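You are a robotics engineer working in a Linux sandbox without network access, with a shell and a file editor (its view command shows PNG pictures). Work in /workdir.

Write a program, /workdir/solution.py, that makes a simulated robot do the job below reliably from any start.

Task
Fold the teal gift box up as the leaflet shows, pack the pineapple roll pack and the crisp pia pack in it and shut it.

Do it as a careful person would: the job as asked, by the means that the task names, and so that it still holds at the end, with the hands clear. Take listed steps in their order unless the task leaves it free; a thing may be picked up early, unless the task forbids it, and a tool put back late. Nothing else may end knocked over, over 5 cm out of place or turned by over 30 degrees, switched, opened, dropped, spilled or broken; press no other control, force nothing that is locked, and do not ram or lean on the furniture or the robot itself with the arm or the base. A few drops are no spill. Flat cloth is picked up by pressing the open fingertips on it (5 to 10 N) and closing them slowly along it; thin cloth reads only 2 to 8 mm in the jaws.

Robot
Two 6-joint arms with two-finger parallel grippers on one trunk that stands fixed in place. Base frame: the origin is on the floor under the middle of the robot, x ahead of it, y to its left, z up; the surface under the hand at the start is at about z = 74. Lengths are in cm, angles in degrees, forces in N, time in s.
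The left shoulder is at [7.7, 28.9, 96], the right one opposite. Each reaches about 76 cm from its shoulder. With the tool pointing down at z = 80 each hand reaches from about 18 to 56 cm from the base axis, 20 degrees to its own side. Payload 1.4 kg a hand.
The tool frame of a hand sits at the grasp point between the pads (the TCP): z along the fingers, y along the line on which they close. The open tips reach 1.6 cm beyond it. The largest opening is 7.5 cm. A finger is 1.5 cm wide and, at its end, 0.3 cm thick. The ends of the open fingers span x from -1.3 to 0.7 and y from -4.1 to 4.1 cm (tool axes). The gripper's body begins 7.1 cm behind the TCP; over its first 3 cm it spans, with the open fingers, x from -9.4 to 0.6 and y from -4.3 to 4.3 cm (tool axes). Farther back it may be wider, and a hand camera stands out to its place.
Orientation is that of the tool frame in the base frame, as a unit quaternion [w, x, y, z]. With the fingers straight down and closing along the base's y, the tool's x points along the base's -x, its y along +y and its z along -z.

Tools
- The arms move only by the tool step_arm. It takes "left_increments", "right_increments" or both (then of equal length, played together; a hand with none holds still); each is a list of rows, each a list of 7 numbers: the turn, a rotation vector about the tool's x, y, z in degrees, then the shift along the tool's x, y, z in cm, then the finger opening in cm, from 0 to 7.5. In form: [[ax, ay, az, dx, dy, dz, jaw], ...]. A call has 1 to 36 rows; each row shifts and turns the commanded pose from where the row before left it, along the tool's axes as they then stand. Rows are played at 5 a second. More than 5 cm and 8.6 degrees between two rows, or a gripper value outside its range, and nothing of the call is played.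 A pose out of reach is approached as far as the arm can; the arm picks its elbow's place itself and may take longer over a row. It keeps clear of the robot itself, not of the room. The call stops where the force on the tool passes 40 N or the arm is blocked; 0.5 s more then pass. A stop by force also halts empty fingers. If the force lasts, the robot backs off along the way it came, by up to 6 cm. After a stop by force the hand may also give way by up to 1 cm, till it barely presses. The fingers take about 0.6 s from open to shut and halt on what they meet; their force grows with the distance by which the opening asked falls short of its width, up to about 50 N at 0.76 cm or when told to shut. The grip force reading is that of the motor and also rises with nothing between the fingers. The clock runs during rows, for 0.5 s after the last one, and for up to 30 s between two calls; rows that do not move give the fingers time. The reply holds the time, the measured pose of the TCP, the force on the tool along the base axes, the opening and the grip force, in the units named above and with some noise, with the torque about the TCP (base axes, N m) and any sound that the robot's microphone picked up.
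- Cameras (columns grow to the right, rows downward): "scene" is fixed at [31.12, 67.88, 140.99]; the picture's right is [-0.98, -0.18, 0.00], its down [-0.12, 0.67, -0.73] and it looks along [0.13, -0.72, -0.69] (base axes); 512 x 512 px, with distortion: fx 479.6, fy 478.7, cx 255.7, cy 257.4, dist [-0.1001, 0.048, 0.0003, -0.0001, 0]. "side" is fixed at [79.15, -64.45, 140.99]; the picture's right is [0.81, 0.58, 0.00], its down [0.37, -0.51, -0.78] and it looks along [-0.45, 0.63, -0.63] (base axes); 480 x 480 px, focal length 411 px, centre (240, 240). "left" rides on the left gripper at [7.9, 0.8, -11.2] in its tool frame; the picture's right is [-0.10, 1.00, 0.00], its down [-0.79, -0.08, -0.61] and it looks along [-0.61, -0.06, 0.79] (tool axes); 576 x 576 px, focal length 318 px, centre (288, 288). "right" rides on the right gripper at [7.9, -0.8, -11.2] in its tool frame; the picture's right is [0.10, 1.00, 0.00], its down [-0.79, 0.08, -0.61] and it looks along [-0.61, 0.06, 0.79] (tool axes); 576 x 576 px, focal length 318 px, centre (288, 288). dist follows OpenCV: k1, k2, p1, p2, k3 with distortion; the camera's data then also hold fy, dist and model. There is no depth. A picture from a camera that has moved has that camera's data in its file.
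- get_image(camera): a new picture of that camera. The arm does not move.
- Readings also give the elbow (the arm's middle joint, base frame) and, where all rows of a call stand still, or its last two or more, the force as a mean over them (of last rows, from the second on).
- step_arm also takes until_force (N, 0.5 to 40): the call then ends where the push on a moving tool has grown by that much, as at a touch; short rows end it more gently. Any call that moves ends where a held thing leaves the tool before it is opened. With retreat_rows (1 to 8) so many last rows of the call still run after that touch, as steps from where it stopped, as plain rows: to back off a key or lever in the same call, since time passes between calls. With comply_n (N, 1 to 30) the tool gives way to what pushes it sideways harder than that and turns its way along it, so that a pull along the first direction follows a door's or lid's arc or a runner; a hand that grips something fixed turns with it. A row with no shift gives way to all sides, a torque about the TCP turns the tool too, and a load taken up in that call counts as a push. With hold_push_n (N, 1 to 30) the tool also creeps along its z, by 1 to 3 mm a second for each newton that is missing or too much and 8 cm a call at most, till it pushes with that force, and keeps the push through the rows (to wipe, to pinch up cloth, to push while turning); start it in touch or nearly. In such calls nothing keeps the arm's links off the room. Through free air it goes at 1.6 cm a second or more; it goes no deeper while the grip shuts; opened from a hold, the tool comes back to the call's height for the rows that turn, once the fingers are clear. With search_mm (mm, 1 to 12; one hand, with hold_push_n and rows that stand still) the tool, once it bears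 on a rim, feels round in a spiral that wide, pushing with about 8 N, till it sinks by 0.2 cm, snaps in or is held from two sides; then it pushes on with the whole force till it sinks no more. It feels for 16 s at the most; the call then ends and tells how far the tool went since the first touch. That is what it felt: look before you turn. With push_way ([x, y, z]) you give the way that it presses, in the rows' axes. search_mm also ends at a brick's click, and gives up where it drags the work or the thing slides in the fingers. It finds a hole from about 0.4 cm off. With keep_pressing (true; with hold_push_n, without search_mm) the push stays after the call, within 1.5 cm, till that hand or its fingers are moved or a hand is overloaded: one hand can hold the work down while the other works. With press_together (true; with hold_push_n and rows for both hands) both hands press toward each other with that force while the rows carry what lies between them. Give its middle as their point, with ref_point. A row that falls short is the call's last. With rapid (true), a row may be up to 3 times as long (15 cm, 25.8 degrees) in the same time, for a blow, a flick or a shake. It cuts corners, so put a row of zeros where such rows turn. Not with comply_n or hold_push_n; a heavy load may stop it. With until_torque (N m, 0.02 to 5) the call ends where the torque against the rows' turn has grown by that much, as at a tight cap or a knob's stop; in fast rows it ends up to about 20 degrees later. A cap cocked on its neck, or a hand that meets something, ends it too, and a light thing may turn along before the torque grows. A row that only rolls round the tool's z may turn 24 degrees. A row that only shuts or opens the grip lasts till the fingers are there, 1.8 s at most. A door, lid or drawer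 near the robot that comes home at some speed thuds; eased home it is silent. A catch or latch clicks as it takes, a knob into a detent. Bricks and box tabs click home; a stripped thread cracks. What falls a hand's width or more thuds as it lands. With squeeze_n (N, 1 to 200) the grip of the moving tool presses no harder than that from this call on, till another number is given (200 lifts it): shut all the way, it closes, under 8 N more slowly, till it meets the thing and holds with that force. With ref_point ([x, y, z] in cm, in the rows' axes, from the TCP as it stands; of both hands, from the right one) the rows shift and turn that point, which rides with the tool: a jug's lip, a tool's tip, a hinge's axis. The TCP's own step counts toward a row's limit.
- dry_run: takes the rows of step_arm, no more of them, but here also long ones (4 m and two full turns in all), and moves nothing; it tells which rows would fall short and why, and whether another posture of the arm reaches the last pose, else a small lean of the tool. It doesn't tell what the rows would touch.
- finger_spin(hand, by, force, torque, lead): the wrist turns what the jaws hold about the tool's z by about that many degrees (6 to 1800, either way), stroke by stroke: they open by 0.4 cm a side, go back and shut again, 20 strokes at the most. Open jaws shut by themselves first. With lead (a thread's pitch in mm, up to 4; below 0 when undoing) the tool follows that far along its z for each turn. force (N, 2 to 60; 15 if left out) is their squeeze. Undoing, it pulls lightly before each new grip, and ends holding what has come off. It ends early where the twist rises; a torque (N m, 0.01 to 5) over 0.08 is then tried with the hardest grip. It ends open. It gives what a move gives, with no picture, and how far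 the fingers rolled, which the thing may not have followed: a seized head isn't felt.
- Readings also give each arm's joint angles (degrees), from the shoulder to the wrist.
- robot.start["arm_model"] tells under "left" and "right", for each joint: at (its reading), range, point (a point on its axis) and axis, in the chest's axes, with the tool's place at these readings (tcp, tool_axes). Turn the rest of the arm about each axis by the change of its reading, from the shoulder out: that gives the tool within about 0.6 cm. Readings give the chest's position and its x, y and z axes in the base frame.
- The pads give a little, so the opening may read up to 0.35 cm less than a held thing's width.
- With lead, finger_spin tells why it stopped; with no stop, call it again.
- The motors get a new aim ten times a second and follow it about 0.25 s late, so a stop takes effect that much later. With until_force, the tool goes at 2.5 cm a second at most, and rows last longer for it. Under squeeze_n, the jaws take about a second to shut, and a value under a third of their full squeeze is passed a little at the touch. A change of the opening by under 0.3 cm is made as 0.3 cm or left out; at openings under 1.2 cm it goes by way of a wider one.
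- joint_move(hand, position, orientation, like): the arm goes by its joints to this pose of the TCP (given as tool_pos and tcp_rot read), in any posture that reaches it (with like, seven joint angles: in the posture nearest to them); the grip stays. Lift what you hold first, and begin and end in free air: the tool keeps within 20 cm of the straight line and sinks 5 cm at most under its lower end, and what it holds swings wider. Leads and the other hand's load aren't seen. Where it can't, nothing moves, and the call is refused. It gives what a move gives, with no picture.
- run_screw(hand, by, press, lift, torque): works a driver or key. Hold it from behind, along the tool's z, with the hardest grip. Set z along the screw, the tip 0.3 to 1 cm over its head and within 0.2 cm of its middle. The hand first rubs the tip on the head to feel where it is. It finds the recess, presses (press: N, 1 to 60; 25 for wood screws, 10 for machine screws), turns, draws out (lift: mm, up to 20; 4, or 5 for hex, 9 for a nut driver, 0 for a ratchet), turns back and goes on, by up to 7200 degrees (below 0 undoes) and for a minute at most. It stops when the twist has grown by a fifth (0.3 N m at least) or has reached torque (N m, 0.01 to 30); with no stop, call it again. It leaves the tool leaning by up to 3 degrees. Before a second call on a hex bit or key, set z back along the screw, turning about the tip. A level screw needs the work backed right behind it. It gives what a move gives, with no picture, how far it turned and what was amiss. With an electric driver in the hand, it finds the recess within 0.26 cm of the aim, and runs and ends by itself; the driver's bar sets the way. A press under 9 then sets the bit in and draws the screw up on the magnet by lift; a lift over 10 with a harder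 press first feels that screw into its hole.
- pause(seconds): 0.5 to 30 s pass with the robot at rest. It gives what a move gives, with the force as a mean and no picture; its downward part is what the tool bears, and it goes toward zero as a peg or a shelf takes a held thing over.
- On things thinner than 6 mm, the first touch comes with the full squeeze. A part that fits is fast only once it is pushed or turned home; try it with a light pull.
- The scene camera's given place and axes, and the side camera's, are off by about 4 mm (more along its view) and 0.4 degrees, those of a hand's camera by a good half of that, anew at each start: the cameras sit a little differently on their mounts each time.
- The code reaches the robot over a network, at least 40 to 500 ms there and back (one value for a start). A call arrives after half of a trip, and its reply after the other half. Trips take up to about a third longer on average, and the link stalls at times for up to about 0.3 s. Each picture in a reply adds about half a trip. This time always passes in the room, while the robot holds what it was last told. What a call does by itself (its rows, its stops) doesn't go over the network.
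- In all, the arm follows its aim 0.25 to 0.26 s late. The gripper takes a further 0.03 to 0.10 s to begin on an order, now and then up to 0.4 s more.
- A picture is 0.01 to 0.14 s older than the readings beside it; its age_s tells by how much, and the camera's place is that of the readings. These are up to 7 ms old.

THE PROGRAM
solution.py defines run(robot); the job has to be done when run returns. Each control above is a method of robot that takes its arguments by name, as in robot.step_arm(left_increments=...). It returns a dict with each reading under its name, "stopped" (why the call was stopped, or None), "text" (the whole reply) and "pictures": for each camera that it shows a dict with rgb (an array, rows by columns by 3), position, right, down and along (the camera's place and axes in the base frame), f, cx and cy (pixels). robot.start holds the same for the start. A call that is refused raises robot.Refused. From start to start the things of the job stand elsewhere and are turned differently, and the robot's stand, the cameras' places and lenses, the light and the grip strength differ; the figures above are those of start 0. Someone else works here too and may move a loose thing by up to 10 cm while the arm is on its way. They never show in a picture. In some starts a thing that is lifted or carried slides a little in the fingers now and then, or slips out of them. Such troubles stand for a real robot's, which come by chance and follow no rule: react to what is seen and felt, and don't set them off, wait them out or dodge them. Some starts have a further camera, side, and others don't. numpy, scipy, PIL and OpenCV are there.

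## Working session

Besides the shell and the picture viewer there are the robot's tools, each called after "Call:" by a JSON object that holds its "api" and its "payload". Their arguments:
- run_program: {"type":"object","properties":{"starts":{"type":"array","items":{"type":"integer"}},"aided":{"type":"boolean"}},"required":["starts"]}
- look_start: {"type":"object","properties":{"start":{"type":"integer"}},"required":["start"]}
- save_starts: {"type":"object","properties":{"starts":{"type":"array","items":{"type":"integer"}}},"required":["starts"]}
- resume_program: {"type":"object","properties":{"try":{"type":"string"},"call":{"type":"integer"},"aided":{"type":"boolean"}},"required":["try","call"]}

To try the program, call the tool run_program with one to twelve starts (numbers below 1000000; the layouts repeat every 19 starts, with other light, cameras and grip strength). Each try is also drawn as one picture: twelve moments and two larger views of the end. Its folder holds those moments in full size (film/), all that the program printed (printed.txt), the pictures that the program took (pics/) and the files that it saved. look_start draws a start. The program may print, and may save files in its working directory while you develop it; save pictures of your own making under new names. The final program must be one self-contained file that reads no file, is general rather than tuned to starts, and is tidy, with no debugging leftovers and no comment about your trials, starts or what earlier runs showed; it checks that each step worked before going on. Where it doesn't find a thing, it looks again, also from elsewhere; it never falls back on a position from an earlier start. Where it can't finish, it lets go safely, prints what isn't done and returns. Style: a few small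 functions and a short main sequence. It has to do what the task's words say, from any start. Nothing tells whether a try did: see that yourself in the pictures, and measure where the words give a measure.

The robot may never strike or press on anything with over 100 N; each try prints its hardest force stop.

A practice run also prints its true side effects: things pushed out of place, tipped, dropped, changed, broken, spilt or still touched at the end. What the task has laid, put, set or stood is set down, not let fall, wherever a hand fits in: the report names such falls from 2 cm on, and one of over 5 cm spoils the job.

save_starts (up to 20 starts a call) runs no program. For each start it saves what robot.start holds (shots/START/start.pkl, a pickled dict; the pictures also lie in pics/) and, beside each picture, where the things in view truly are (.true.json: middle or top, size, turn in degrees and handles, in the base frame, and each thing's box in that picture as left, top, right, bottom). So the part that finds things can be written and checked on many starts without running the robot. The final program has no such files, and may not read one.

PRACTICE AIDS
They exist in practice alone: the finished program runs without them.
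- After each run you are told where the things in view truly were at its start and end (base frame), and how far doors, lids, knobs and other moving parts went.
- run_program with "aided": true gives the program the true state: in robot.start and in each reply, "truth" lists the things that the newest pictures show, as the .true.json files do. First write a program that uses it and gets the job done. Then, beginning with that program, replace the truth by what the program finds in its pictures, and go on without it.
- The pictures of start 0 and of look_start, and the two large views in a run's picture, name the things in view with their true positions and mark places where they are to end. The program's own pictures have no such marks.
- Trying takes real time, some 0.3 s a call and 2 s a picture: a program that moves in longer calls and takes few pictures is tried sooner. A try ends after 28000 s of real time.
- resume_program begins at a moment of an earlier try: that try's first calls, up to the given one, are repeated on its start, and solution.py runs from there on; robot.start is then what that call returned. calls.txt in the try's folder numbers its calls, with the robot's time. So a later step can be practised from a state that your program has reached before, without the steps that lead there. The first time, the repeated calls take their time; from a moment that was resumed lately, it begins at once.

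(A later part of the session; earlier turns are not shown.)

```bash
cd /workdir; cat dev/job.py
```

```text
from sight import *
from contextlib import suppress

PACKS = {'yellow': 'pineapple roll pack', 'red': 'crisp pia pack'}
PACK_WIDTH, PACK_GIVE = 5.2, {'yellow': .8, 'red': .14}
SURVEY = [((-70, 15, -30), (38, 22, 9)), ((-50, 50, -45), (32, 12, 9)), ((-10, 55, -15), (40, 14, 11)),
          ((10, -10, -15), (40, 14, 17)), ((-80, 0, 0), (46, 22, 17)), ((-80, 50, 45), (42, 20, 13))]

EAR_WAYS = {  # x, y, z, heading, pitch, lean
    'back': [(8.8, 13.1, 2.6, -90, 57, 0), (5.6, 13.1, 2.6, -90, 57, 0), (3.3, 12.2, 2.6, -85, 55, 5), (2.1, 10.4, 2.7, -75, 52, 5),
             (1.9, 8.2, 2.7, -65, 50, 5), (2.3, 6.3, 2.5, -55, 50, 5), (3.4, 5, 2.2, -45, 50, 5)],
    'front': [(-9, 12.8, 1.3, -90, 48, 22), (-5.6, 12.8, 1.3, -90, 48, 22), (-3.8, 12.1, 1.8, -90, 48, 18), (-2.6, 10.5, 2.6, -90, 50, 10),
              (-2.3, 8.3, 2.9, -90, 50, 3), (-2.8, 6.3, 2.7, -90, 50, 0), (-3.9, 4.9, 2.3, -90, 50, 0)]}
SIDE_RISE = [  # y, z, lean, opening, inward force, upward force
    (18.6, 3, 45, 0, .3, .5), (17.8, 5.2, 45, 0, .5, .6), (16.2, 7.6, 42, 3, .7, .5), (13.8, 9.3, 38, 6, .8, .2),
    (11.3, 10.3, 36, 6, .9, 0), (8.6, 10.6, 35, 6.5, 1, -.4), (6.3, 10.3, 33, 6.5, 1, -.7), (4.5, 9.5, 32, 6.5, .8, -1.1)]
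SIDE_ROLL = [(3.6, 8.2, 28, 6.5, .5, -1.6), (3.3, 6.7, 24, 6.2, 0, -2.2), (3.7, 4.6, 13, 5.2, 0, -2), (5, 2.6, 4, 3.8, 0, -1.5), (5.7, 1.6, 0, 3, 0, -1)]
LATCHED = {'outer': 90, 'top': 82, 'inner': 97, 'front ear': 90, 'back ear': 90}
WING_WAY = [  # x, y, heading, lean
    (8.6, 11.1, -90, 0), (5.6, 11.1, -90, 0), (3.7, 10.6, -85, 5), (2.6, 9.3, -75, 5),
    (2.4, 7.4, -65, 5), (2.7, 5.6, -55, 5), (3.3, 4.7, -50, 5), (4.15, 4.1, -45, 5)]


def sided(hand, point, heading, pitch, lean=0, aside=0.):
    """A pose that is given for the left hand, mirrored for the right."""
    return hand_at(np.multiply(point, (1, hand.sign, 1)), attitude(hand.sign * heading, pitch, hand.sign * lean), hand.sign * aside)


def pinch(hand, x, y, slant, off=0.):
    """The tool pose, on the flat blank, that takes a panel by its faces from the hand's side and the blank's end."""
    end, out, cosine, sine = np.sign(x) * EX, hand.sign * EY, np.cos(np.radians(slant)), np.sin(np.radians(slant))
    along, across = -cosine * end - sine * out, cosine * out - sine * end
    return hand_at((x, hand.sign * y, CARD / 2 + off), np.c_[across, np.cross(along, across), along])


def crease(length, angle):
    """The moment in N cm that bends a crease of this length to an angle."""
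    return .022 * length * min(angle, .37 * angle + 8.2)


def easiest(hand, options, poses):
    """The first option whose poses the arm reaches with ease, or else the one that it reaches best."""
    return max(options, key=lambda option: min(5, *map(hand.leeway, poses(option))))


def rest_pose(hand):
    return sided(hand, (34, 24, TABLE + 20), -60, 22)


def withdraw(*hands):
    play({hand: hand.plan(moved(hand.goal, z=max(TABLE + 15 - hand.goal[2, 3], 0)), rest_pose(hand), jaw=[hand.jaw, 0], step=4, slack=8)
          for hand in hands}, squeeze_n=200)


def back_off(hand):
    """Let go where the hand stands and leave along the fingers; then take up the arm's command as it is."""
    hand.rebase()
    here = hand.goal
    for pose in here, moved(here @ frame(origin=-4 * EZ), z=2):
        with suppress(Trouble):
            hand.move(pose, jaw=min(hand.width + 1.5, OPEN), rest=3, slack=20)
    with suppress(Trouble):
        withdraw(hand)
        hand.move(hand.goal, rest=3, slack=20)
    if hand.lag() > .7:
        hand.aim, hand.goal = hand.joints, hand.true_pose()
        hand.sent = hand.order()


def insist(box, task, done, action, *hands, tries=4):
    """Repeat an action of these hands until the pictures show that it has worked."""
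    for _ in range(tries):
        if done():
            return
        try:
            action(box, *hands)
        except Trouble as trouble:
            print(f'Trouble while trying to {task}: {trouble}')
            for hand in hands:
                back_off(hand)
            box.look({name: angle for name, angle in box.folds.items() if angle > 8}, loose=1.5)
    if not done():
        raise Trouble(f'could not {task}')


def survey(box, *hands):
    """Find the blank, and learn from pictures of it where the hands and cameras truly are."""
    first = [box.view(camera, picture) for camera, picture in box.robot.start['pictures'].items()]
    play({hand: hand.plan(rest_pose(hand), jaw=OPEN, step=4, slack=8, rest=3) for hand in hands})
    box.photograph()
    for side in box.hands:
        box.mounts[side] = finger_mount([view for view in first + box.views if view.camera == side], box.given_mounts[side])
    box.state[:3] = 38, 0, 0
    box.search(first + box.views, 25, 180)
    box.look(loose=1.5, creep=0, reaches=(40, 25, 16, 10, 6, 4, 3))
    if not box.fits():
        raise Trouble('the blank is not to be seen')
    middle = np.clip(apply(box.pose, 5 * EX)[1], -9, 9)
    for angles, point in SURVEY:
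        play({hand: hand.plan(moved(sided(hand, point, *angles), y=middle, z=TABLE), step=4, slack=15, rest=5) for hand in hands})
        box.look(loose=0, creep=0, reaches=(25, 16, 10, 6, 4, 3), cameras=box.hands)
        box.calibrate_hands()
    box.calibrate_hands(final=True)
    withdraw(*hands)


def seek_pack(box, colour):
    """Where a pack lies on the table. If it does not show, the hands look for it on their sides."""
    for point in None, (36, 32, 18), (48, 28, 18), (28, 42, 18):
        if point:
            play({hand: hand.plan(moved(sided(hand, point, 0, 15), z=TABLE), step=4, slack=3, rest=3) for hand in box.hands.values()})
        box.photograph()
        pack = find_pack(box.views, colour)
        if pack is not None:
            return pack
    raise Trouble(f'the {PACKS[colour]} is not to be seen')


def pack_grip(pack, height, pitch=31, lean=0):
    return pack @ hand_at((-1.4, 0, height), attitude(0, pitch, lean))


def grip_gently(hand, give):
    """Close softly on a pack, never to much less than its width, until it is felt."""
    for share in 1, 1, 1.4, 1.8:
        hand.grip(PACK_WIDTH + .6, rest=2)
        hand.grip(PACK_WIDTH - share * give, 2.5, 3)
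        if hand.squeeze > 1.4:
            return True
    return False


def take_pack(box, hand, colour, pack, leans):
    """Grip a pack gently across its width, with the first of these pitches and leans that the arm can reach."""
    for _ in range(4):
        grips = [(end, lean) for lean in leans for end in (pack, pack @ frame(turn(EZ, 180)))]
        pack, lean = easiest(hand, grips, lambda grip: [pack_grip(grip[0], z, *grip[1]) for z in (.5, 9)])
        hand.move(moved(hand.goal, z=max(TABLE + 10 - hand.goal[2, 3], 0)), pack_grip(pack, 10, *lean), pack_grip(pack, 4, *lean), jaw=OPEN, squeeze=200, slack=4)
        hand.settle(.2, 2)
        box.photograph([hand.side])
        seen = fit_pack(box.views, colour, pack)
        if seen is not None and gap(seen, pack)[0] < 2 and gap(seen, pack)[1] < 15:
            hand.move(pack_grip(seen, 3.5, *lean), pack_grip(seen, .5, *lean), step=1.5, slack=.6)
            hand.settle(.3, 1)
            if grip_gently(hand, PACK_GIVE[colour]):
                return lean
            hand.grip(OPEN)
        hand.move(pack_grip(pack, 12, *lean), slack=4)
        pack = seek_pack(box, colour)
    raise Trouble(f'cannot grip the {PACKS[colour]}')


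def park_packs(box, left, right):
    """Lay the packs to either side, out of the way of the folding."""
    packs = {colour: seek_pack(box, colour) for colour in PACKS}
    for hand, colour in zip((right, left), sorted(packs, key=lambda colour: packs[colour][1, 3])):
        spot = place(38, 40 * hand.sign, 0)

        def parked():
            packs[colour] = seek_pack(box, colour)
            return gap(packs[colour], spot)[0] < 2.5 and abs(packs[colour][1, 0]) < .4

        def park(box, hand):
            lean = take_pack(box, hand, colour, packs[colour], [(pitch, lean) for lean in (0, 12, -12) for pitch in (31, 15, 42, 0)])
            hand.move(moved(hand.goal, z=1.4), pack_grip(spot, 1.9, *lean), slack=1)
            hand.move(pack_grip(spot, .4, *lean), step=.5, push=-EZ, slack=1)
            hand.grip(OPEN)
            withdraw(hand)

        insist(box, f'lay the {PACKS[colour]} aside', parked, park, hand)


def shift_blank(box, x):
    """Slide the flat blank square before the robot, with the fingertips as pegs in the notches behind the back ears."""
    goal = place(x, 0, 0)

    def peg(hand, pose, y, z):
        point = apply(pose, (12.3 + .4 * (y - 9), hand.sign * y, z))
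        ahead, aside, _ = point - hand.pivots[0]
        return hand_at(point, attitude(np.degrees(np.arctan2(aside, ahead)), np.interp(np.hypot(ahead, aside), (38, 60), (22, 46))))

    def slide(box, *hands):
        play({hand: hand.plan(peg(hand, box.pose, 11, 8), jaw=0, slack=3, rest=3) for hand in hands})
        box.look(creep=0)
        start, lift = box.pose, dict.fromkeys(hands, .1)
        play({hand: hand.plan(peg(hand, start, 11, 6), peg(hand, start, 11, 1.2), slack=1)
              + hand.plan(peg(hand, start, 11, -.5), step=.4, slack=1, rest=3) for hand in hands})
        for hand in hands:
            hand.level(TABLE)
        play({hand: hand.plan(peg(hand, start, 11, .9), peg(hand, start, 10, .2), step=.5, slack=1, rest=2) for hand in hands})
        way = max(gap(peg(hand, start, 8.7, 0), peg(hand, goal, 8.7, 0))[0] for hand in hands)
        for share in np.linspace(0, 1 + .5 / way, int(way / 1.8) + 2):
            play({hand: hand.plan(peg(hand, blend(start, goal, share), 8.7, lift[hand]), step=.7, slack=1) for hand in hands})
            for hand in hands:
                lift[hand] = max(lift[hand] + .6 * (TABLE + .15 - hand.tip()[2]) + .15 * max(hand.lag() - 1, 0), -.4)
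        for hand in hands:
            hand.settle(.5, 1)
        play({hand: hand.plan(peg(hand, goal, 9.5, .8), peg(hand, goal, 10.5, 8), rest=3, slack=1) for hand in hands})
        box.look(dict(x=x, y=0, yaw=0), creep=0)

    insist(box, 'slide the blank into place', lambda: np.less(gap(box.pose, goal), (1.6, 4)).all(), slide, *box.hands.values(), tries=6)
    withdraw(*box.hands.values())


def pry(box, hand, flap, edge, out, heading, pitch, top, least):
    """Lift a flat flap to a height: one finger stands behind its crease while the other draws its edge up."""
    side, foot = np.sign(turn(EZ, heading) @ EY @ out), np.array([*edge, CARD]) + out * (.7 - OPEN)
    pitch = easiest(hand, pitch + np.arange(0, 16, 5), lambda pitch: [box.pose @ hand_at(foot, attitude(heading, pitch, side * top), -side * 3.4)])

    def at(z, lift, width=OPEN):
        return box.pose @ hand_at(foot + z * EZ, attitude(heading, pitch, side * lift), -side * width / 2)

    def lever(box, hand):
        hand.move(at(7, -1.5), jaw=OPEN, squeeze=200, slack=3, rest=3)
        box.look()
        hand.move(at(5, -1.5), at(1.2, -1.5))
        hand.settle()
        hand.move(at(.1, -1.5), at(0, -1.5), push=[-3 * EZ, -25 * EZ], step=.5)
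        hand.move(at(0, 1.5, 6.8), push=-25 * EZ, jaw=0, swing=.5, squeeze=4)
        hand.move(at(0, top, 6.7), push=-25 * EZ, swing=3, squeeze=8, slack=1)
        hand.move(at(.2, top, 6.6), at(2, top), at(8, top / 2), jaw=OPEN, squeeze=200, slack=3, rest=3)
        box.look({flap: max(box[flap], 14)})

    insist(box, f'lift the {flap} flap', lambda: box.height(flap) > least, lever, hand, tries=6)
    withdraw(hand)


def pry_front(box, hand):
    pry(box, hand, 'front', (-11.85, -3.5), -EX, 90, 15, 38, 1.7)


def set_up(box, left, right):
    """Bring the blank within reach. If its front will then overhang the table, that is lifted first."""
    box.look(creep=0)
    if box['x'] > 37:
        shift_blank(box, min(box['x'], 41))
        pry_front(box, right)
    shift_blank(box, np.clip(box['x'], 28.5, 35))


def lift_back(box, hand, helper):
    """Slip a finger under the raised wing and lift the lid, and the back wall with it, while the helper holds the base."""
    def at(wall, y, x=15.75, z=-.1, lid=0):
        return box.pose @ hand_at(apply(panel_pose('lid', {'back': wall, 'lid': lid}), (x, y, z)), attitude(0, max(10 - wall / 5, 0), -55))

    def hold(z):
        return box.pose @ hand_at((-1.8, -4, z), attitude(80, 30))

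    helper.move(hold(7), hold(1.3), jaw=6, slack=1)
    helper.settle(.4, 1)
    helper.move(hold(.4), hold(.2), push=[-3 * EZ, -15 * EZ], step=.5, slack=1, rest=3)
    box.look()
    hand.move(at(0, 13.2, 16.25, 7.3), at(0, 13.2, 16.25, 1.3), jaw=0, slack=1)
    hand.move(at(0, 13, 16.25, .4), step=.5)
    hand.settle()
    hand.move(at(0, 11, 16.25, .4), at(0, 9.8, 16.25, 1.15), at(0, 8.5, 15.95, .85), at(0, 7.2, z=.45), push=-2 * EY, step=.5)
    walls = 8, 15, 22, 32, 42, 55, 68, 80, 92
    forces = [turn(EY, -wall) @ EZ * (crease(16, wall) + 9 * np.cos(np.radians(wall))) / 9.9 - 2 * EY for wall in walls]
    hand.move(*[at(wall, 6.8, lid=wall / 7) for wall in walls], push=forces, step=1)
    hand.settle(.6, 1)
    hand.move(at(75, 6.8), at(55, 7), at(38, 7.3), at(36, 10, z=-.85), at(36, 14, z=-.85))
    helper.move(hold(.6), hold(7), slack=1)
    withdraw(hand, helper)
    box.look({'back': 40, 'left wing': 20})


def push_on(box, hand):
    """Push the blank away from the robot by the foot of its back wall."""
    def at(pose, x, z):
        return pose @ hand_at((x, 0, z), attitude(0, 25))

    goal = place(35.5, 0, 0)
    hand.move(at(box.pose, 3, 7), at(box.pose, 4.5, 1.5), jaw=OPEN, slack=1)
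    hand.move(at(box.pose, 4.8, .5), step=.5)
    hand.move(at(box.pose, 6, .5), at(goal, 6, .5), step=1, push=[EX, 2 * EX])
    hand.settle(.4, 1)
    hand.move(at(goal, 5.5, 1), at(goal, 5, 2), at(goal, 3, 8), step=1, rest=3)
    box.look(dict(x=35.5))


def lift_flaps(box, left, right):
    """Get every panel that has to be taken hold of off the table."""
    def lift(box, *hands):
        pry(box, left, 'left wing', (18.3, 12.35), EY, 0, 30, 38, .65)
        lift_back(box, *hands)

    insist(box, 'lift the back wall', lambda: box['back'] > 30, lift, left, right)
    insist(box, 'push the blank on', lambda: box['x'] > 34.5, push_on, right)
    pry_front(box, right)
    for hand in right, left:
        pry(box, hand, hand.side + ' inner', (1, 20.9 * hand.sign), hand.sign * EY, 0, 15, 42, .75)


def twist_wall(box, hand, wall, grip, bend, least, leave):
    """Take a wall by its ear and hold it bent far over, until it stays standing."""
    ear = f'{hand.side} {wall} ear'

    def at(angle, out=0., sink=0., bent=None):
        bent = np.interp(angle, (40, 90, 157), (bend, 0, -22)) if bent is None else bent
        return moved(pose @ panel_pose(ear, {wall: angle, ear: bent}) @ moved(grip, y=hand.sign * out), z=-sink)

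    def near(out):
        return hand_at(apply(at(max(box[wall], 27), out, bent=box[ear]), TIP), at(first)[:3, :3])

    pose, first = box.pose, max(box[wall], 41)
    hand.move(moved(at(75, 6), z=4), moved(near(3.5), z=2), jaw=2.6, squeeze=200, slack=3, rest=3)
    box.look()
    pose = box.pose
    hand.move(near(3.5), step=1, slack=1)
    hand.settle(.2, 2)
    hand.move(near(0), step=1, slack=1)
    hand.settle(.3, 1)
    for dwell in 20, 30, 30:
        hand.grip(0, 30)
        if hand.width < .1:
            raise Trouble(f'the {ear} is not between the fingers')
        hand.move(*[at(angle, sink=.2) for angle in np.linspace(first, 157, 14)], push=-3 * EZ, slack=2)
        hand.settle(.2, 1)
        box.robot.pause(seconds=dwell)
        first = least + 2
        hand.move(*[at(angle, sink=.2) for angle in np.linspace(157, first, 8)[1:]], push=-EZ, slack=2)
        hand.move(at(first), jaw=3.2, rest=4)
        box.look({wall: first, f'left {wall} ear': -10, f'right {wall} ear': -10})
        if box[wall] > least:
            break
    hand.grip(0, 30)
    hand.move(at(leave, sink=.2, bent=-5), push=-3 * EZ, step=1, slack=1)
    hand.grip(2.6)
    hand.move(at(leave, 4, bent=-5), moved(at(leave, 6, bent=-5), z=5), slack=3)
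    withdraw(hand)
    box.look({wall: leave})


def lid_grip(hand, pose, wall, y=5.5, off=0., slant=63):
    return pose @ panel_pose('lid', {'back': wall}) @ pinch(hand, 17.2, y, slant, off)


def carry(box, hand):
    """Draw the box by its lid to where the other hand can twist the front wall."""
    def at(pose, *where):
        return lid_grip(hand, pose, *where, slant=53)

    wall, goal = max(box['back'], 70), place(42.5, 1, 0)
    hand.move(at(box.pose, wall, 14, 1), jaw=6, squeeze=200, slack=3)
    hand.move(at(box.pose, wall, 5.5, 1), at(box.pose, wall), step=1.5, slack=3)
    hand.settle(.3, 1)
    hand.grip(0, 40)
    hand.move(at(goal, 88), step=1, slack=1)
    hand.settle(.2, 2)
    hand.grip(5)
    hand.move(at(goal, 85, 14), slack=3)
    withdraw(hand)
    box.look({'x': 42.5, 'y': 1, 'yaw': 0, 'back': 80, 'left wing': 14})


def keep_in_place(box, hand, within=(2.2, 6)):
    insist(box, 'move the box into reach', lambda: np.less(gap(box.pose, place(42.5, 1, 0)), within).all(), carry, hand)


def raise_walls(box, left, right):
    insist(box, 'stand the back wall up', lambda: box['back'] > 70,
           lambda box, hand: twist_wall(box, hand, 'back', pinch(hand, 9.35, 11.2, 58), 18, 76, 82), right)
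    keep_in_place(box, left, (1.3, 5))
    insist(box, 'stand the front wall up', lambda: box['front'] > 62,
           lambda box, hand: twist_wall(box, hand, 'front', pinch(hand, -9.45, 11.8, 61), 15, 85, 70), right)


def lean_lid(box, hand, wall):
    hand.move(moved(lid_grip(hand, box.pose, wall), z=-.1), push=-5 * EZ, step=.5, slack=2)
    hand.settle(.35, 1)
    box.look({'back': wall})


def hold_lid(box, hand, wall):
    """Pinch the standing lid and press the box to the table with it."""
    now = max(box['back'], 74)
    hand.move(lid_grip(hand, box.pose, now, 14, .5), jaw=6, squeeze=200, slack=3)
    hand.move(lid_grip(hand, box.pose, now, 5.5, .3), lid_grip(hand, box.pose, now), step=1.5, slack=3)
    hand.settle(.3, 1)
    hand.grip(0, 50)
    lean_lid(box, hand, wall)


def let_slip(box, hand):
    """Open a pinch and leave to the side."""
    hand.move(hand.goal, rest=2, slack=9)
    hand.grip(4.5)
    hand.move(moved(hand.goal, *8.5 * hand.sign * box.pose[:3, 1] + EZ), slack=9)
    withdraw(hand)


def sweep_ear(box, hand, wall):
    """Push an ear in and far over with the fingertips, so that it stays in."""
    way = [box.pose @ sided(hand, stop[:3], *stop[3:]) for stop in EAR_WAYS[wall]]
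    inward = -EX if wall == 'back' else EX
    forces = [crease(5.5, angle) / 4.3 * turn(EZ, -angle * hand.sign * inward[0]) @ inward for angle in (0, 10, 35, 60, 90, 120, 150)]
    hand.move(moved(way[0], y=4 * hand.sign, z=5), way[0], jaw=0, squeeze=200, slack=1)
    hand.settle(.3, 1)
    hand.move(*way[:5], push=forces[:5], step=1, slack=1)
    hand.settle(.4, 1)
    hand.move(*way[5:], push=forces[5:], step=1, slack=1)
    hand.settle(.2, 2)
    box.robot.pause(seconds=2)
    hand.move(*way[5:2:-1], box.pose @ sided(hand, (-1.5 * inward[0], 12, 9), -80, 45), step=1, slack=1, rest=3)
    box.look({f'{hand.side} {wall} ear': 80, wall: box[wall]})


def nudge_front(box, hand):
    """Push the front wall upright again."""
    def at(x, z):
        return box.pose @ sided(hand, (x, 5, z), -90, 35, 12)

    hand.move(at(-10.5, 10), at(-10, 4), jaw=0, slack=1)
    hand.move(at(-6.6, 4), step=1, push=EX, slack=1)
    hand.settle(.3, 1)
    hand.move(at(-8.5, 4.2), at(-9, 10), step=.8, slack=1, rest=3)
    box.look({'front': 86})


def fold_ears(box, left, right):
    for hand, helper in (right, left), (left, right):
        keep_in_place(box, left)
        hold_lid(box, helper, 81)
        for wall in 'back', 'front':
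            sweep_ear(box, hand, wall)
        nudge_front(box, hand)
        withdraw(hand)
        let_slip(box, helper)
        box.look()


def roll_side(box, hand, helper):
    """Sweep a side up, roll it over the ears between the fingers, and press its tabs home."""
    def at(y, z, lean, jaw=0, *_):
        deep = np.interp(z, (1.5, 4.6), (1, 0)) * (y < 9)
        return box.pose @ sided(hand, (-2.1 + .8 * deep, y, z), 0, np.interp(y, (14, 19.5), (36 - 5 * deep, 20)), -lean, -jaw / 2)

    def follow(way, step):
        hand.move(*[at(*stop) for stop in way], jaw=[stop[3] for stop in way], push=[(0, -hand.sign * stop[4], stop[5]) for stop in way], step=step, slack=1)

    hold_lid(box, helper, 88 if box[helper.side + ' outer'] > 80 else 81)
    hand.move(at(22.3, 7, 45), at(22.3, .9, 45), jaw=0, squeeze=200, slack=1)
    hand.settle(.2, 2)
    hand.move(at(21.3, .55, 45), at(19.6, .55, 45), at(19, 1.2, 45), step=.7, slack=1)
    follow(SIDE_RISE, 1)
    box.look({hand.side + ' outer': 88, hand.side + ' top': 30, hand.side + ' inner': 25})
    lean_lid(box, helper, 90)
    follow(SIDE_ROLL, .7)
    hand.settle(.3, 1)
    hand.heard = ''
    for squeeze in 28, 38, 50:
        hand.move(at(7.8, 1.5, 0), jaw=0, squeeze=squeeze, rest=5)
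        hand.move(at(7.9, 1.4, -14), push=-8 * EZ, swing=2.5, rest=3)
        if hand.heard.count('click') > 1:
            break
    hand.move(at(7.9, 1.5, 0), jaw=2.5, rest=2)
    withdraw(hand)
    let_slip(box, helper)
    box.look({f'{hand.side} {part}': angle for part, angle in LATCHED.items()})


def fold_sides(box, left, right):
    for hand, helper in (left, right), (right, left):
        keep_in_place(box, left)
        insist(box, f'latch the {hand.side} side', lambda: box[hand.side + ' outer'] > 84 and hand.heard.count('click') > 1, roll_side, hand, helper, tries=1)


def put_pack(box, hand, colour, level):
    """Set a pack down in the box, lengthwise."""
    def at(x, y, z):
        return pack_grip(box.pose @ frame(origin=(x, hand.sign * y, 0)), z)

    take_pack(box, hand, colour, seek_pack(box, colour), [(31, 0)])
    hand.move(moved(hand.goal, z=10), at(-3, 16, 11), at(-3, 0, 10), at(.2, 0, 8), step=2.5, slack=2)
    hand.settle(.2, 2)
    box.look()
    hand.move(at(.3, 0, level + 1.5), step=1.5)
    hand.move(at(.5, 0, level + .4), step=.5, push=-EZ)
    hand.grip(6.4)
    hand.move(at(.4, 0, 7), at(-3, 0, 11), at(-3, 16, 13), slack=2)
    withdraw(hand)
    box.look()


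def fill(box, left, right):
    put_pack(box, left, 'yellow', CARD)
    put_pack(box, right, 'red', CARD + 1.8)


def tuck_grip(hand, pose, tuck=0, lid=1, x=24.9):
    return pose @ panel_pose('tuck', {'back': 89, 'lid': lid, 'tuck': tuck}) @ pinch(hand, x, 4.3, 50)


def hold_tuck(box, hand):
    """Pinch the top of the standing lid and press the box to the table with it."""
    near = tuck_grip(hand, box.pose, x=25.4)
    hand.move(moved(near, -6, 13 * hand.sign), moved(near, *7 * hand.sign * box.pose[:3, 1]), jaw=5, squeeze=200, slack=6)
    hand.move(tuck_grip(hand, box.pose), step=1.5, slack=2)
    hand.settle(.3, 1)
    hand.grip(0, 50)
    hand.move(moved(hand.goal, z=-.1), push=-4 * EZ, slack=2, rest=3)
    box.look()


def sweep_wing(box, hand, helper):
    """Push a wing in and hold it far over, so that it stays in."""
    def at(x, y, heading, lean):
        return box.pose @ sided(hand, (x, y, 11.8), heading, 57, lean)

    hold_tuck(box, helper)
    way = [at(*stop) for stop in WING_WAY]
    forces = [crease(10.7, angle) / 4 * turn(EZ, hand.sign * angle) @ -EX for angle in (0, 10, 35, 60, 90, 120, 138, 155)]
    hand.move(at(3, 17, -90, 0), at(8.6, 15.5, -90, 0), way[0], jaw=0, squeeze=200, slack=2)
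    hand.settle(.3, 1)
    hand.move(*way[:5], push=forces[:5], step=1, slack=2)
    hand.settle(.3, 1)
    hand.move(*way[5:], push=forces[5:], step=1, slack=2)
    hand.settle(.2, 2)
    box.robot.pause(seconds=15)
    hand.move(*way[6:3:-1], at(-.5, 8, -70, 5), at(-1, 15, -80, 0), step=1, slack=2)
    withdraw(hand)
    let_slip(box, helper)
    box.look({hand.side + ' wing': 92})


def fold_wings(box, left, right):
    for hand, helper in (right, left), (left, right):
        sweep_wing(box, hand, helper)


STEPS = [(survey, 'find the blank'), (park_packs, 'lay the packs aside'), (set_up, 'slide the blank into place'),
         (lift_flaps, 'lift the flaps'), (raise_walls, 'stand the front and back walls up'), (fold_ears, 'fold the ears in'),
         (fold_sides, 'roll the sides over'), (fill, 'put the packs in'), (fold_wings, 'fold the wings in')]
```

```bash
cd /workdir; cat dev/model.py; cat dev/sight.py
```

```text
from core import *

CARD = .3


def mirrored(half):
    return half + [(x, -y) for x, y in half[::-1]]


def blank_panels():
    """Each panel of the flat blank: its parent, its crease (a point and an axis) and its outline."""
    ear = [(6.15, 8), (6.15, 13.4), (10, 13.4), (11.55, 10.7), (11.65, 8)]
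    panels = {
        'base': (None, (0, 0), EX, mirrored([(-5.85, 8.25), (5.85, 8.25)])),
        'front': ('base', (-5.85, 0), EY, mirrored([(-10.85, .3), (-11.3, .9), (-11.85, 1), (-11.85, 8), (-5.85, 8)])),
        'back': ('base', (5.85, 0), -EY, mirrored([(5.85, 8), (11.95, 8)])),
        'lid': ('back', (11.95, 0), -EY, mirrored([(11.95, 7.2), (23.4, 7.2)])),
        'tuck': ('lid', (23.4, 0), -EY, mirrored([(23.4, 6.7), (26.8, 6.7), (27.9, 6.4), (28.55, 5.6), (28.8, 4.7)]))}
    for side, sign in ('left', 1), ('right', -1):
        for name, parent, outline in (
                ('front ear', 'front', [(-x, y) for x, y in ear[::-1]]),
                ('back ear', 'back', ear),
                ('wing', 'lid', [(12, 7.2), (12.6, 8.8), (13.5, 10), (15, 11.3), (16.8, 12.35), (20.6, 12.35), (22.7, 7.2)]),
                ('outer', 'base', [(-5.85, 8.25), (-5.85, 14.35), (5.85, 14.35), (5.85, 8.25)]),
                ('top', f'{side} outer', [(-5.6, 14.35), (-5.6, 15.1), (5.6, 15.1), (5.6, 14.35)]),
                ('inner', f'{side} top', [(-5.4, 15.1), (-5.25, 20.9), (5.25, 20.9), (5.4, 15.1)])):
            outline = [(x, sign * y) for x, y in outline][::sign]
            panels[f'{side} {name}'] = (parent, outline[0], sign * EX, outline)
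    return panels


PANELS = blank_panels()


def panel_pose(name, folds):
    """Where a panel of the flat blank goes in the box's frame when the creases stand at these angles."""
    parent, point, axis, _ = PANELS[name]
    if parent is None:
        return np.eye(4)
    pivot, rotation = np.array([*point, CARD / 2]), turn(axis, folds.get(name, 0))
    return panel_pose(parent, folds) @ frame(rotation, pivot - rotation @ pivot)
from model import *
from scipy.ndimage import map_coordinates
from scipy.spatial import cKDTree

FOLDS = list(PANELS)[1:]
FINGER = np.array([(.55, 4.49, -1), (.55, 4.03, 1.55), (.55, 3.76, 1.6), (-.3, 3.74, 1.6), (-2, 3.74, -.3)])
PACK_CORNERS = np.mgrid[-5:6:10, -2.6:3:5.2, 0:2:1.8].reshape(3, -1).T
SHRINK = 3


def twist(numbers):
    return frame(turn(numbers[3:6], 1), numbers[:3])


def place(x, y, yaw):
    return frame(turn(EZ, yaw), (x, y, TABLE))


def along_outline(corners, spacing):
    """Evenly spaced points of a line through the corners, and the way that it runs at each."""
    points, ways = [], []
    for a, b in zip(corners, corners[1:]):
        count = int(np.linalg.norm(b - a) / spacing) + 1
        points += [a + (b - a) * (i + .5) / count for i in range(count)]
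        ways += count * [(b - a) / np.linalg.norm(b - a)]
    return np.array(points), np.array(ways)


RIMS = [along_outline(np.array([(x, y, CARD / 2) for x, y in outline + outline[:1]]), .7) for *_, outline in PANELS.values()]
RIM, RIM_WAY = map(np.vstack, zip(*RIMS))
RIM_PANEL = np.repeat(np.arange(len(RIMS)), [len(points) for points, _ in RIMS])


def box_rims(box, folds):
    """The points along all panels' rims, with the rims' ways and the panels' normals there."""
    poses = np.array([box @ panel_pose(name, folds) for name in PANELS])[RIM_PANEL]
    points, ways = (np.einsum('nij,nj->ni', poses[:, :3, :3], vectors) for vectors in (RIM, RIM_WAY))
    return points + poses[:, :3, 3], ways, poses[:, :3, 2]


def sample(image, pixels):
    return map_coordinates(image, [pixels[..., 1], pixels[..., 0]], order=1, output=float)


def square_to(ways):
    return ways[:, ::-1] * [1, -1] / (np.linalg.norm(ways, axis=1, keepdims=True) + 1e-9)


class View:
    """A picture with its camera."""

    def __init__(self, camera, picture):
        self.camera, self.lens = camera, picture
        axes = np.array([picture['right'], picture['down'], picture['along']]).T
        self.given = self.pose = frame(Rotation.from_matrix(axes).as_matrix(), picture['position'])
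        self.red, self.green, self.blue = cv2.GaussianBlur(picture['rgb'].astype(np.float32), (0, 0), .7).transpose(2, 0, 1) + 8

    def project(self, points, pose=None):
        """Pixels and depths of points."""
        pose, lens = self.pose if pose is None else pose, self.lens
        local = (points - pose[:3, 3]) @ pose[:3, :3]
        rays = local[..., :2] / np.maximum(local[..., 2:], .5)
        if 'dist' in lens:
            radius = np.minimum((rays ** 2).sum(-1, keepdims=True), 1)
            rays = rays * (1 + lens['dist'][0] * radius + lens['dist'][1] * radius ** 2)
        return rays * (lens['f'], lens.get('fy', lens['f'])) + (lens['cx'] - .5, lens['cy'] - .5), local[..., 2]

    def sort_pixels(self, arms):
        """Tell card (1) from what lies beside it (-1); the robot hides both (0)."""
        teal = (self.green > 1.43 * self.red) & (self.blue < 1.3 * self.green)
        teal = cv2.morphologyEx(teal.astype(np.uint8), cv2.MORPH_OPEN, np.ones((3, 3)))
        self.clear = (np.maximum(self.red, self.green) > 78).astype(np.uint8)
        for pixel, depth in zip(*self.project(arms)):
            if depth > 7:
                cv2.circle(self.clear, pixel.astype(int), int(5.5 * self.lens['f'] / depth), 0, -1)
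        self.evidence = np.where(teal, 1, -1. * self.clear).astype(np.float32)
        self.coarse = cv2.resize(self.evidence, None, fx=1 / SHRINK, fy=1 / SHRINK, interpolation=cv2.INTER_AREA)
        self.trace_edges(teal)

    def trace_edges(self, teal):
        """Where the card ends against something other than the robot, finer than a pixel."""
        contours = [line[:, 0] for line in cv2.findContours(teal, cv2.RETR_LIST, cv2.CHAIN_APPROX_NONE)[0] if len(line) > 30]
        points = np.vstack(contours + [np.zeros((1, 2))])
        normals = square_to(np.vstack([np.roll(line, 3, 0) - np.roll(line, -3, 0) for line in contours] + [np.zeros((1, 2))]))
        across = points[:, None] + normals[:, None] * np.arange(-3, 7.1, .5)[:, None]
        red, green = sample(self.red, across) + 1e-6, sample(self.green, across)
        tint = green - red * (green[:, 14:].sum(1) / red[:, 14:].sum(1))[:, None]
        share = np.clip(tint[:, 1:14] / np.maximum(tint[:, :2].mean(1, keepdims=True), 1), 0, 1)
        keep = (sample(self.clear, across[:, 17]) > .5) & (tint[:, :2].mean(1) > .25 * green[:, :2].mean(1))
        self.edges = np.c_[points + normals * (share.sum(1, keepdims=True) / 2 - 2.75), normals][keep]

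    def faces(self, rims, pose=None):
        """Pixels and depths of the rims of those faces of the card that are turned to the camera."""
        points, _, normals = rims
        eye = (self.pose if pose is None else pose)[:3, 3]
        side = np.sign(((eye - points) * normals).sum(1, keepdims=True))
        return *self.project(points + side * normals * CARD / 2, pose), side

    def paint(self, pixels, shrink=1):
        mask = np.zeros((self.coarse if shrink > 1 else self.evidence).shape, np.uint8)
        corners = (((pixels + .5) / shrink - .5) * 8).astype(np.int32)
        for number in range(len(PANELS)):
            cv2.fillPoly(mask, [corners[RIM_PANEL == number]], 1, shift=3)
        return mask

    def covered(self, rims):
        """The evidence that a box of this shape covers, in square cm."""
        pixels, depths, _ = self.faces(rims)
        return self.coarse[self.paint(pixels, SHRINK) > 0] * (SHRINK * np.abs(depths).mean() / self.lens['f']) ** 2

    def silhouette(self, rims):
        """The rim points that lie on the box's outline in the picture: numbers, pixels, outward normals and depths."""
        pixels, depths, side = self.faces(rims)
        normals = side * square_to(self.faces((rims[0] + .01 * rims[1], *rims[1:]))[0] - pixels)
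        mask, size = self.paint(pixels), np.array(self.evidence.shape[::-1])
        covered = sample(mask, pixels[:, None] + normals[:, None] * np.array([-3, -1.5, 2.5, 5, 8])[:, None]) > .5
        shown = (covered == [1, 1, 0, 0, 0]).all(1) & (depths > 5) & ((pixels > 8) & (pixels < size - 8)).all(1)
        return np.flatnonzero(shown), pixels[shown], normals[shown], depths[shown]

    def match(self, rims, reach):
        """Pair points of the box's outline with the nearest edges that run alike."""
        numbers, pixels, normals, depths = self.silhouette(rims)
        scale = np.array([1, 1, 1.5 * reach, 1.5 * reach])
        distances, nearest = cKDTree(self.edges * scale).query(np.c_[pixels, normals] * scale)
        near = distances < reach
        return numbers[near], self.edges[nearest[near], :2], normals[near], np.hypot(1, .12 * self.lens['f'] / depths[near])


def finger_mount(views, mount):
    """Correct a hand camera's place on the gripper by where it sees the open fingers."""
    light = np.log(np.percentile([view.green for view in views], 70, axis=0))
    points, ways = along_outline(FINGER, .15)
    points, ways = np.r_[points, points * (1, -1, 1)], np.r_[ways, ways * (-1, 1, -1)]
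    normals = square_to(views[0].project(points + .01 * ways, mount)[0] - views[0].project(points, mount)[0])
    grid = np.mgrid[-5:6, -5:6, -5:6].reshape(3, -1).T
    for step in .12, .03:
        pixels = views[0].project(points - step * grid[:, None], mount)[0]
        contrast = np.minimum(sample(light, pixels - 1.5 * normals) - sample(light, pixels + 1.5 * normals), .7)
        mount = frame(origin=step * grid[contrast.sum(1).argmax()]) @ mount
    return mount


class Box:
    """What is known of the box's place and creases and of the cameras' errors: a mean and its covariance."""
    ARM_ERROR = [1, .5, .6, 4, 2, 2.5, 1.8, .5, .4] + 3 * [.13] + 3 * [.22]
    STAND_ERROR = 3 * [.5] + 3 * [.45] + 3 * [0] + 3 * [.04] + 3 * [.03]

    def __init__(self, robot, hands):
        self.robot, self.hands = robot, {hand.side: hand for hand in hands}
        self.cameras = list(robot.start['pictures'])
        self.mounts = {side: np.linalg.inv(hand.reading) @ View(side, robot.start['pictures'][side]).given for side, hand in self.hands.items()}
        self.given_mounts = dict(self.mounts)
        self.names = ['x', 'y', 'yaw', *FOLDS, *[(camera, i) for camera in self.cameras for i in range(15)]]
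        self.prior = np.hstack([np.zeros(3 + len(FOLDS))] + [self.ARM_ERROR if camera in self.hands else self.STAND_ERROR for camera in self.cameras])
        self.state, self.covariance = np.zeros(len(self.names)), np.diag(self.prior ** 2)
        self.views = []

    def __getitem__(self, name):
        return self.state[self.names.index(name)]

    def spread(self, name):
        i = self.names.index(name)
        return np.sqrt(self.covariance[i, i])

    def doubt(self, name, spread, expected=None):
        """Forget what was seen of a number, which is now thought to be about as expected."""
        i = self.names.index(name)
        self.covariance[i] = self.covariance[:, i] = 0
        self.covariance[i, i] = spread ** 2
        self.state[i] = self.state[i] if expected is None else expected

    @property
    def pose(self):
        return place(*self.state[:3])

    @property
    def folds(self):
        return dict(zip(FOLDS, self.state[3:]))

    def height(self, name):
        """How high the middle of a panel stands over the table."""
        return apply(panel_pose(name, self.folds), (*np.mean(PANELS[name][3], 0), CARD / 2))[2]

    def rims(self, state):
        return box_rims(place(*state[:3]), dict(zip(FOLDS, state[3:])))

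    def camera_pose(self, view, state):
        error, slop = np.split(state[self.names.index((view.camera, 0)):][:15], [9])
        if view.camera in self.hands:
            return self.hands[view.camera].true_pose(view.joints, error) @ self.mounts[view.camera] @ twist(slop)
        return view.given @ twist(error) @ twist(slop)

    def view(self, camera, picture=None):
        view = View(camera, picture or self.robot.get_image(camera=camera)['pictures'][camera])
        if camera in self.hands:
            hand = self.hands[camera]
            view.joints = hand.invert(view.given @ np.linalg.inv(self.given_mounts[camera]), hand.joints)[0]
        for i in range(9, 15):
            self.doubt((camera, i), self.prior[self.names.index((camera, i))], 0)
        view.pose = self.camera_pose(view, self.state)
        view.sort_pixels(np.vstack([hand.links() for side, hand in self.hands.items() if side != camera]))
        return view

    def search(self, views, reach, sweep):
        """Try places and turns of the box all about, and take the one that covers the most card."""
        inner = box_rims(np.eye(4), self.folds)[0]
        inner = np.vstack([.7 * inner[RIM_PANEL == i] + .3 * inner[RIM_PANEL == i].mean(0) for i in range(len(PANELS))])[::5]
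        for step, reach, sweep in (2.5, reach, sweep), (.8, 3, 12):
            shifts = np.mgrid[-reach:reach + .1:step, -reach:reach + .1:step, 0:1].reshape(3, -1).T
            turns, scores = np.arange(-sweep, sweep + 1, 4 * step), []
            for yaw in turns:
                points = apply(place(*self.state[:3] + (0, 0, yaw)), inner) + shifts[:, None]
                scores.append(sum(sample(view.coarse, view.project(points)[0] / SHRINK).sum(1) for view in views))
            best_turn, best_shift = np.unravel_index(np.argmax(scores), np.shape(scores))
            self.state[:3] += (*shifts[best_shift, :2], turns[best_turn])

    def scan(self, views):
        """A rough fit by area, one doubtful number after the other."""
        spreads = np.sqrt(np.diag(self.covariance))
        doubtful = [i for i in np.argsort(-spreads) if i < 3 + len(FOLDS) and spreads[i] > (.5 if i < 2 else 2 if i == 2 else 5)]

        def merit(state):
            rims = self.rims(state)
            return sum(view.covered(rims).sum() for view in views) - (((state - self.state)[doubtful] / spreads[doubtful]) ** 2).sum() / 2

        state = self.state.copy()
        for steps in np.linspace(-3, 3, 9), np.linspace(-1.2, 1.2, 7), np.linspace(-.4, .4, 5):
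            for i in doubtful:
                state = max(state + np.outer(steps * spreads[i], np.eye(len(state))[i]), key=merit)
        return state

    def offsets(self, views, matches, state):
        """How far each matched point of the outline lies outside its edge, in units of the edge's noise."""
        rims = self.rims(state)
        return np.hstack([((view.faces([part[numbers] for part in rims], self.camera_pose(view, state))[0] - edges) * normals).sum(1) / noise
                          for view, (numbers, edges, normals, noise) in zip(views, matches)])

    def fit(self, views, reaches=(16, 10, 6, 4, 3)):
        """Weigh the pictures' edges against what was known before."""
        live = np.flatnonzero(np.diag(self.covariance) > 0)
        known, state = np.linalg.inv(self.covariance[np.ix_(live, live)]), self.scan(views)
        for reach in reaches:
            rims = self.rims(state)
            for view in views:
                view.pose = self.camera_pose(view, state)
            matches = [view.match(rims, reach) for view in views]
            offsets = self.offsets(views, matches, state)
            slope = np.array([self.offsets(views, matches, state + .01 * unit) - offsets for unit in np.eye(len(state))[live]]).T / .01
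            change = np.zeros(len(live))
            for _ in range(6):
                weighted = slope.T * .25 / (1 + ((offsets + slope @ change) / (reach / 5)) ** 2)
                information = weighted @ slope + known
                change = -np.linalg.solve(information, weighted @ offsets + known @ (state - self.state)[live])
            state[live] += change
        self.state, self.covariance[np.ix_(live, live)] = state, np.linalg.inv(information)

    def fits(self):
        """Whether the box covers card, and little else, in the last pictures."""
        evidence = np.hstack([view.covered(self.rims(self.state)) for view in self.views])
        return evidence.sum() > max(.7 * np.abs(evidence).sum(), 60)

    def photograph(self, cameras=None):
        self.views = [self.view(camera) for camera in cameras or self.cameras]

    def look(self, expected=None, loose=1., creep=2., reaches=(16, 10, 6, 4, 3), cameras=None):
        """Measure the box anew. It may have slid, its creases may have crept, and some should now be as expected."""
        self.photograph(cameras)
        for name in self.names[:3 + len(FOLDS)]:
            if name in FOLDS:
                self.doubt(name, 15 if name in (expected or {}) else creep, (expected or {}).get(name))
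            elif loose:
                self.doubt(name, loose * (4 if name == 'yaw' else 1.2), (expected or {}).get(name))
        before = self.state.copy(), self.covariance.copy()
        self.fit(self.views, reaches)
        if not self.fits():
            self.state, self.covariance = before
            for view in self.views:
                view.pose = self.camera_pose(view, self.state)
            self.search(self.views, 12.5, 40)
            for name, spread in ('x', 1.2), ('y', 1.2), ('yaw', 4):
                self.doubt(name, spread)
            self.fit(self.views, reaches)

    def calibrate_hands(self, final=False):
        """Hand what is known of the arms' errors over to them."""
        for side, hand in self.hands.items():
            hand.error = np.array([self[side, i] for i in range(9)])
            hand.goal = hand.true_pose(hand.aim)
            for i in range(9 * final):
                self.doubt((side, i), 0)


def pack_evidence(view, colour):
    """Where a picture shows a pack of this colour (1) and where something else (-1)."""
    red, green, blue = view.red, view.green, view.blue
    shown = (green > 1.65 * blue) & (red > .9 * green) if colour == 'yellow' else (red > 1.8 * green) & (blue > .85 * green)
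    shown = cv2.medianBlur(shown.astype(np.uint8), 3)
    evidence = -np.abs(view.evidence)
    for contour in cv2.findContours(shown, cv2.RETR_EXTERNAL, cv2.CHAIN_APPROX_SIMPLE)[0]:
        cv2.fillConvexPoly(evidence, cv2.convexHull(contour), 1)
    return evidence


def pack_cover(views, evidences, pose):
    """The evidence that a pack at this pose covers, in square cm; near views count for more."""
    covered = []
    for view, evidence in zip(views, evidences):
        pixels, depths = view.project(apply(pose, PACK_CORNERS))
        mask = cv2.fillConvexPoly(np.zeros(evidence.shape, np.uint8), cv2.convexHull((8 * pixels).astype(np.int32)), 1, shift=3)
        covered.append(evidence[mask > 0] * (depths.min() > 3) * 25 * depths.mean() / view.lens['f'] ** 2)
    return np.hstack(covered)


def fit_pack(views, colour, pose, freedom=(0, 1, 5), least=.6):
    """Shift and turn a pack's pose until it fits the pictures; None if they do not show it there."""
    evidences = [pack_evidence(view, colour) for view in views]
    for step in 2, 1, .6, .3, .15, .07:
        for unit in np.diag([.5, .5, .5, 5, 5, 12])[list(freedom)]:
            trials = [pose @ twist(count * step * unit) for count in (0, -1, 1, -2, 2, -3, 3)]
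            pose = max(trials, key=lambda trial: pack_cover(views, evidences, trial).sum())
    covered = pack_cover(views, evidences, pose)
    return pose if covered.sum() > max(least * np.abs(covered).sum(), 6) else None


def find_pack(views, colour):
    """The pose of a pack that lies somewhere on the table, or None."""
    grid = np.mgrid[14:72:1., -62:63:1., TABLE + 1:TABLE + 2].transpose(1, 2, 3, 0)[:, :, 0]
    votes = sum(sample(np.maximum(pack_evidence(view, colour), -.5), view.project(grid)[0]) for view in views)
    x, y, _ = grid.reshape(-1, 3)[cv2.GaussianBlur(votes, (0, 0), 2).argmax()]
    return fit_pack(views, colour, place(x, y, 0), least=.45)
```

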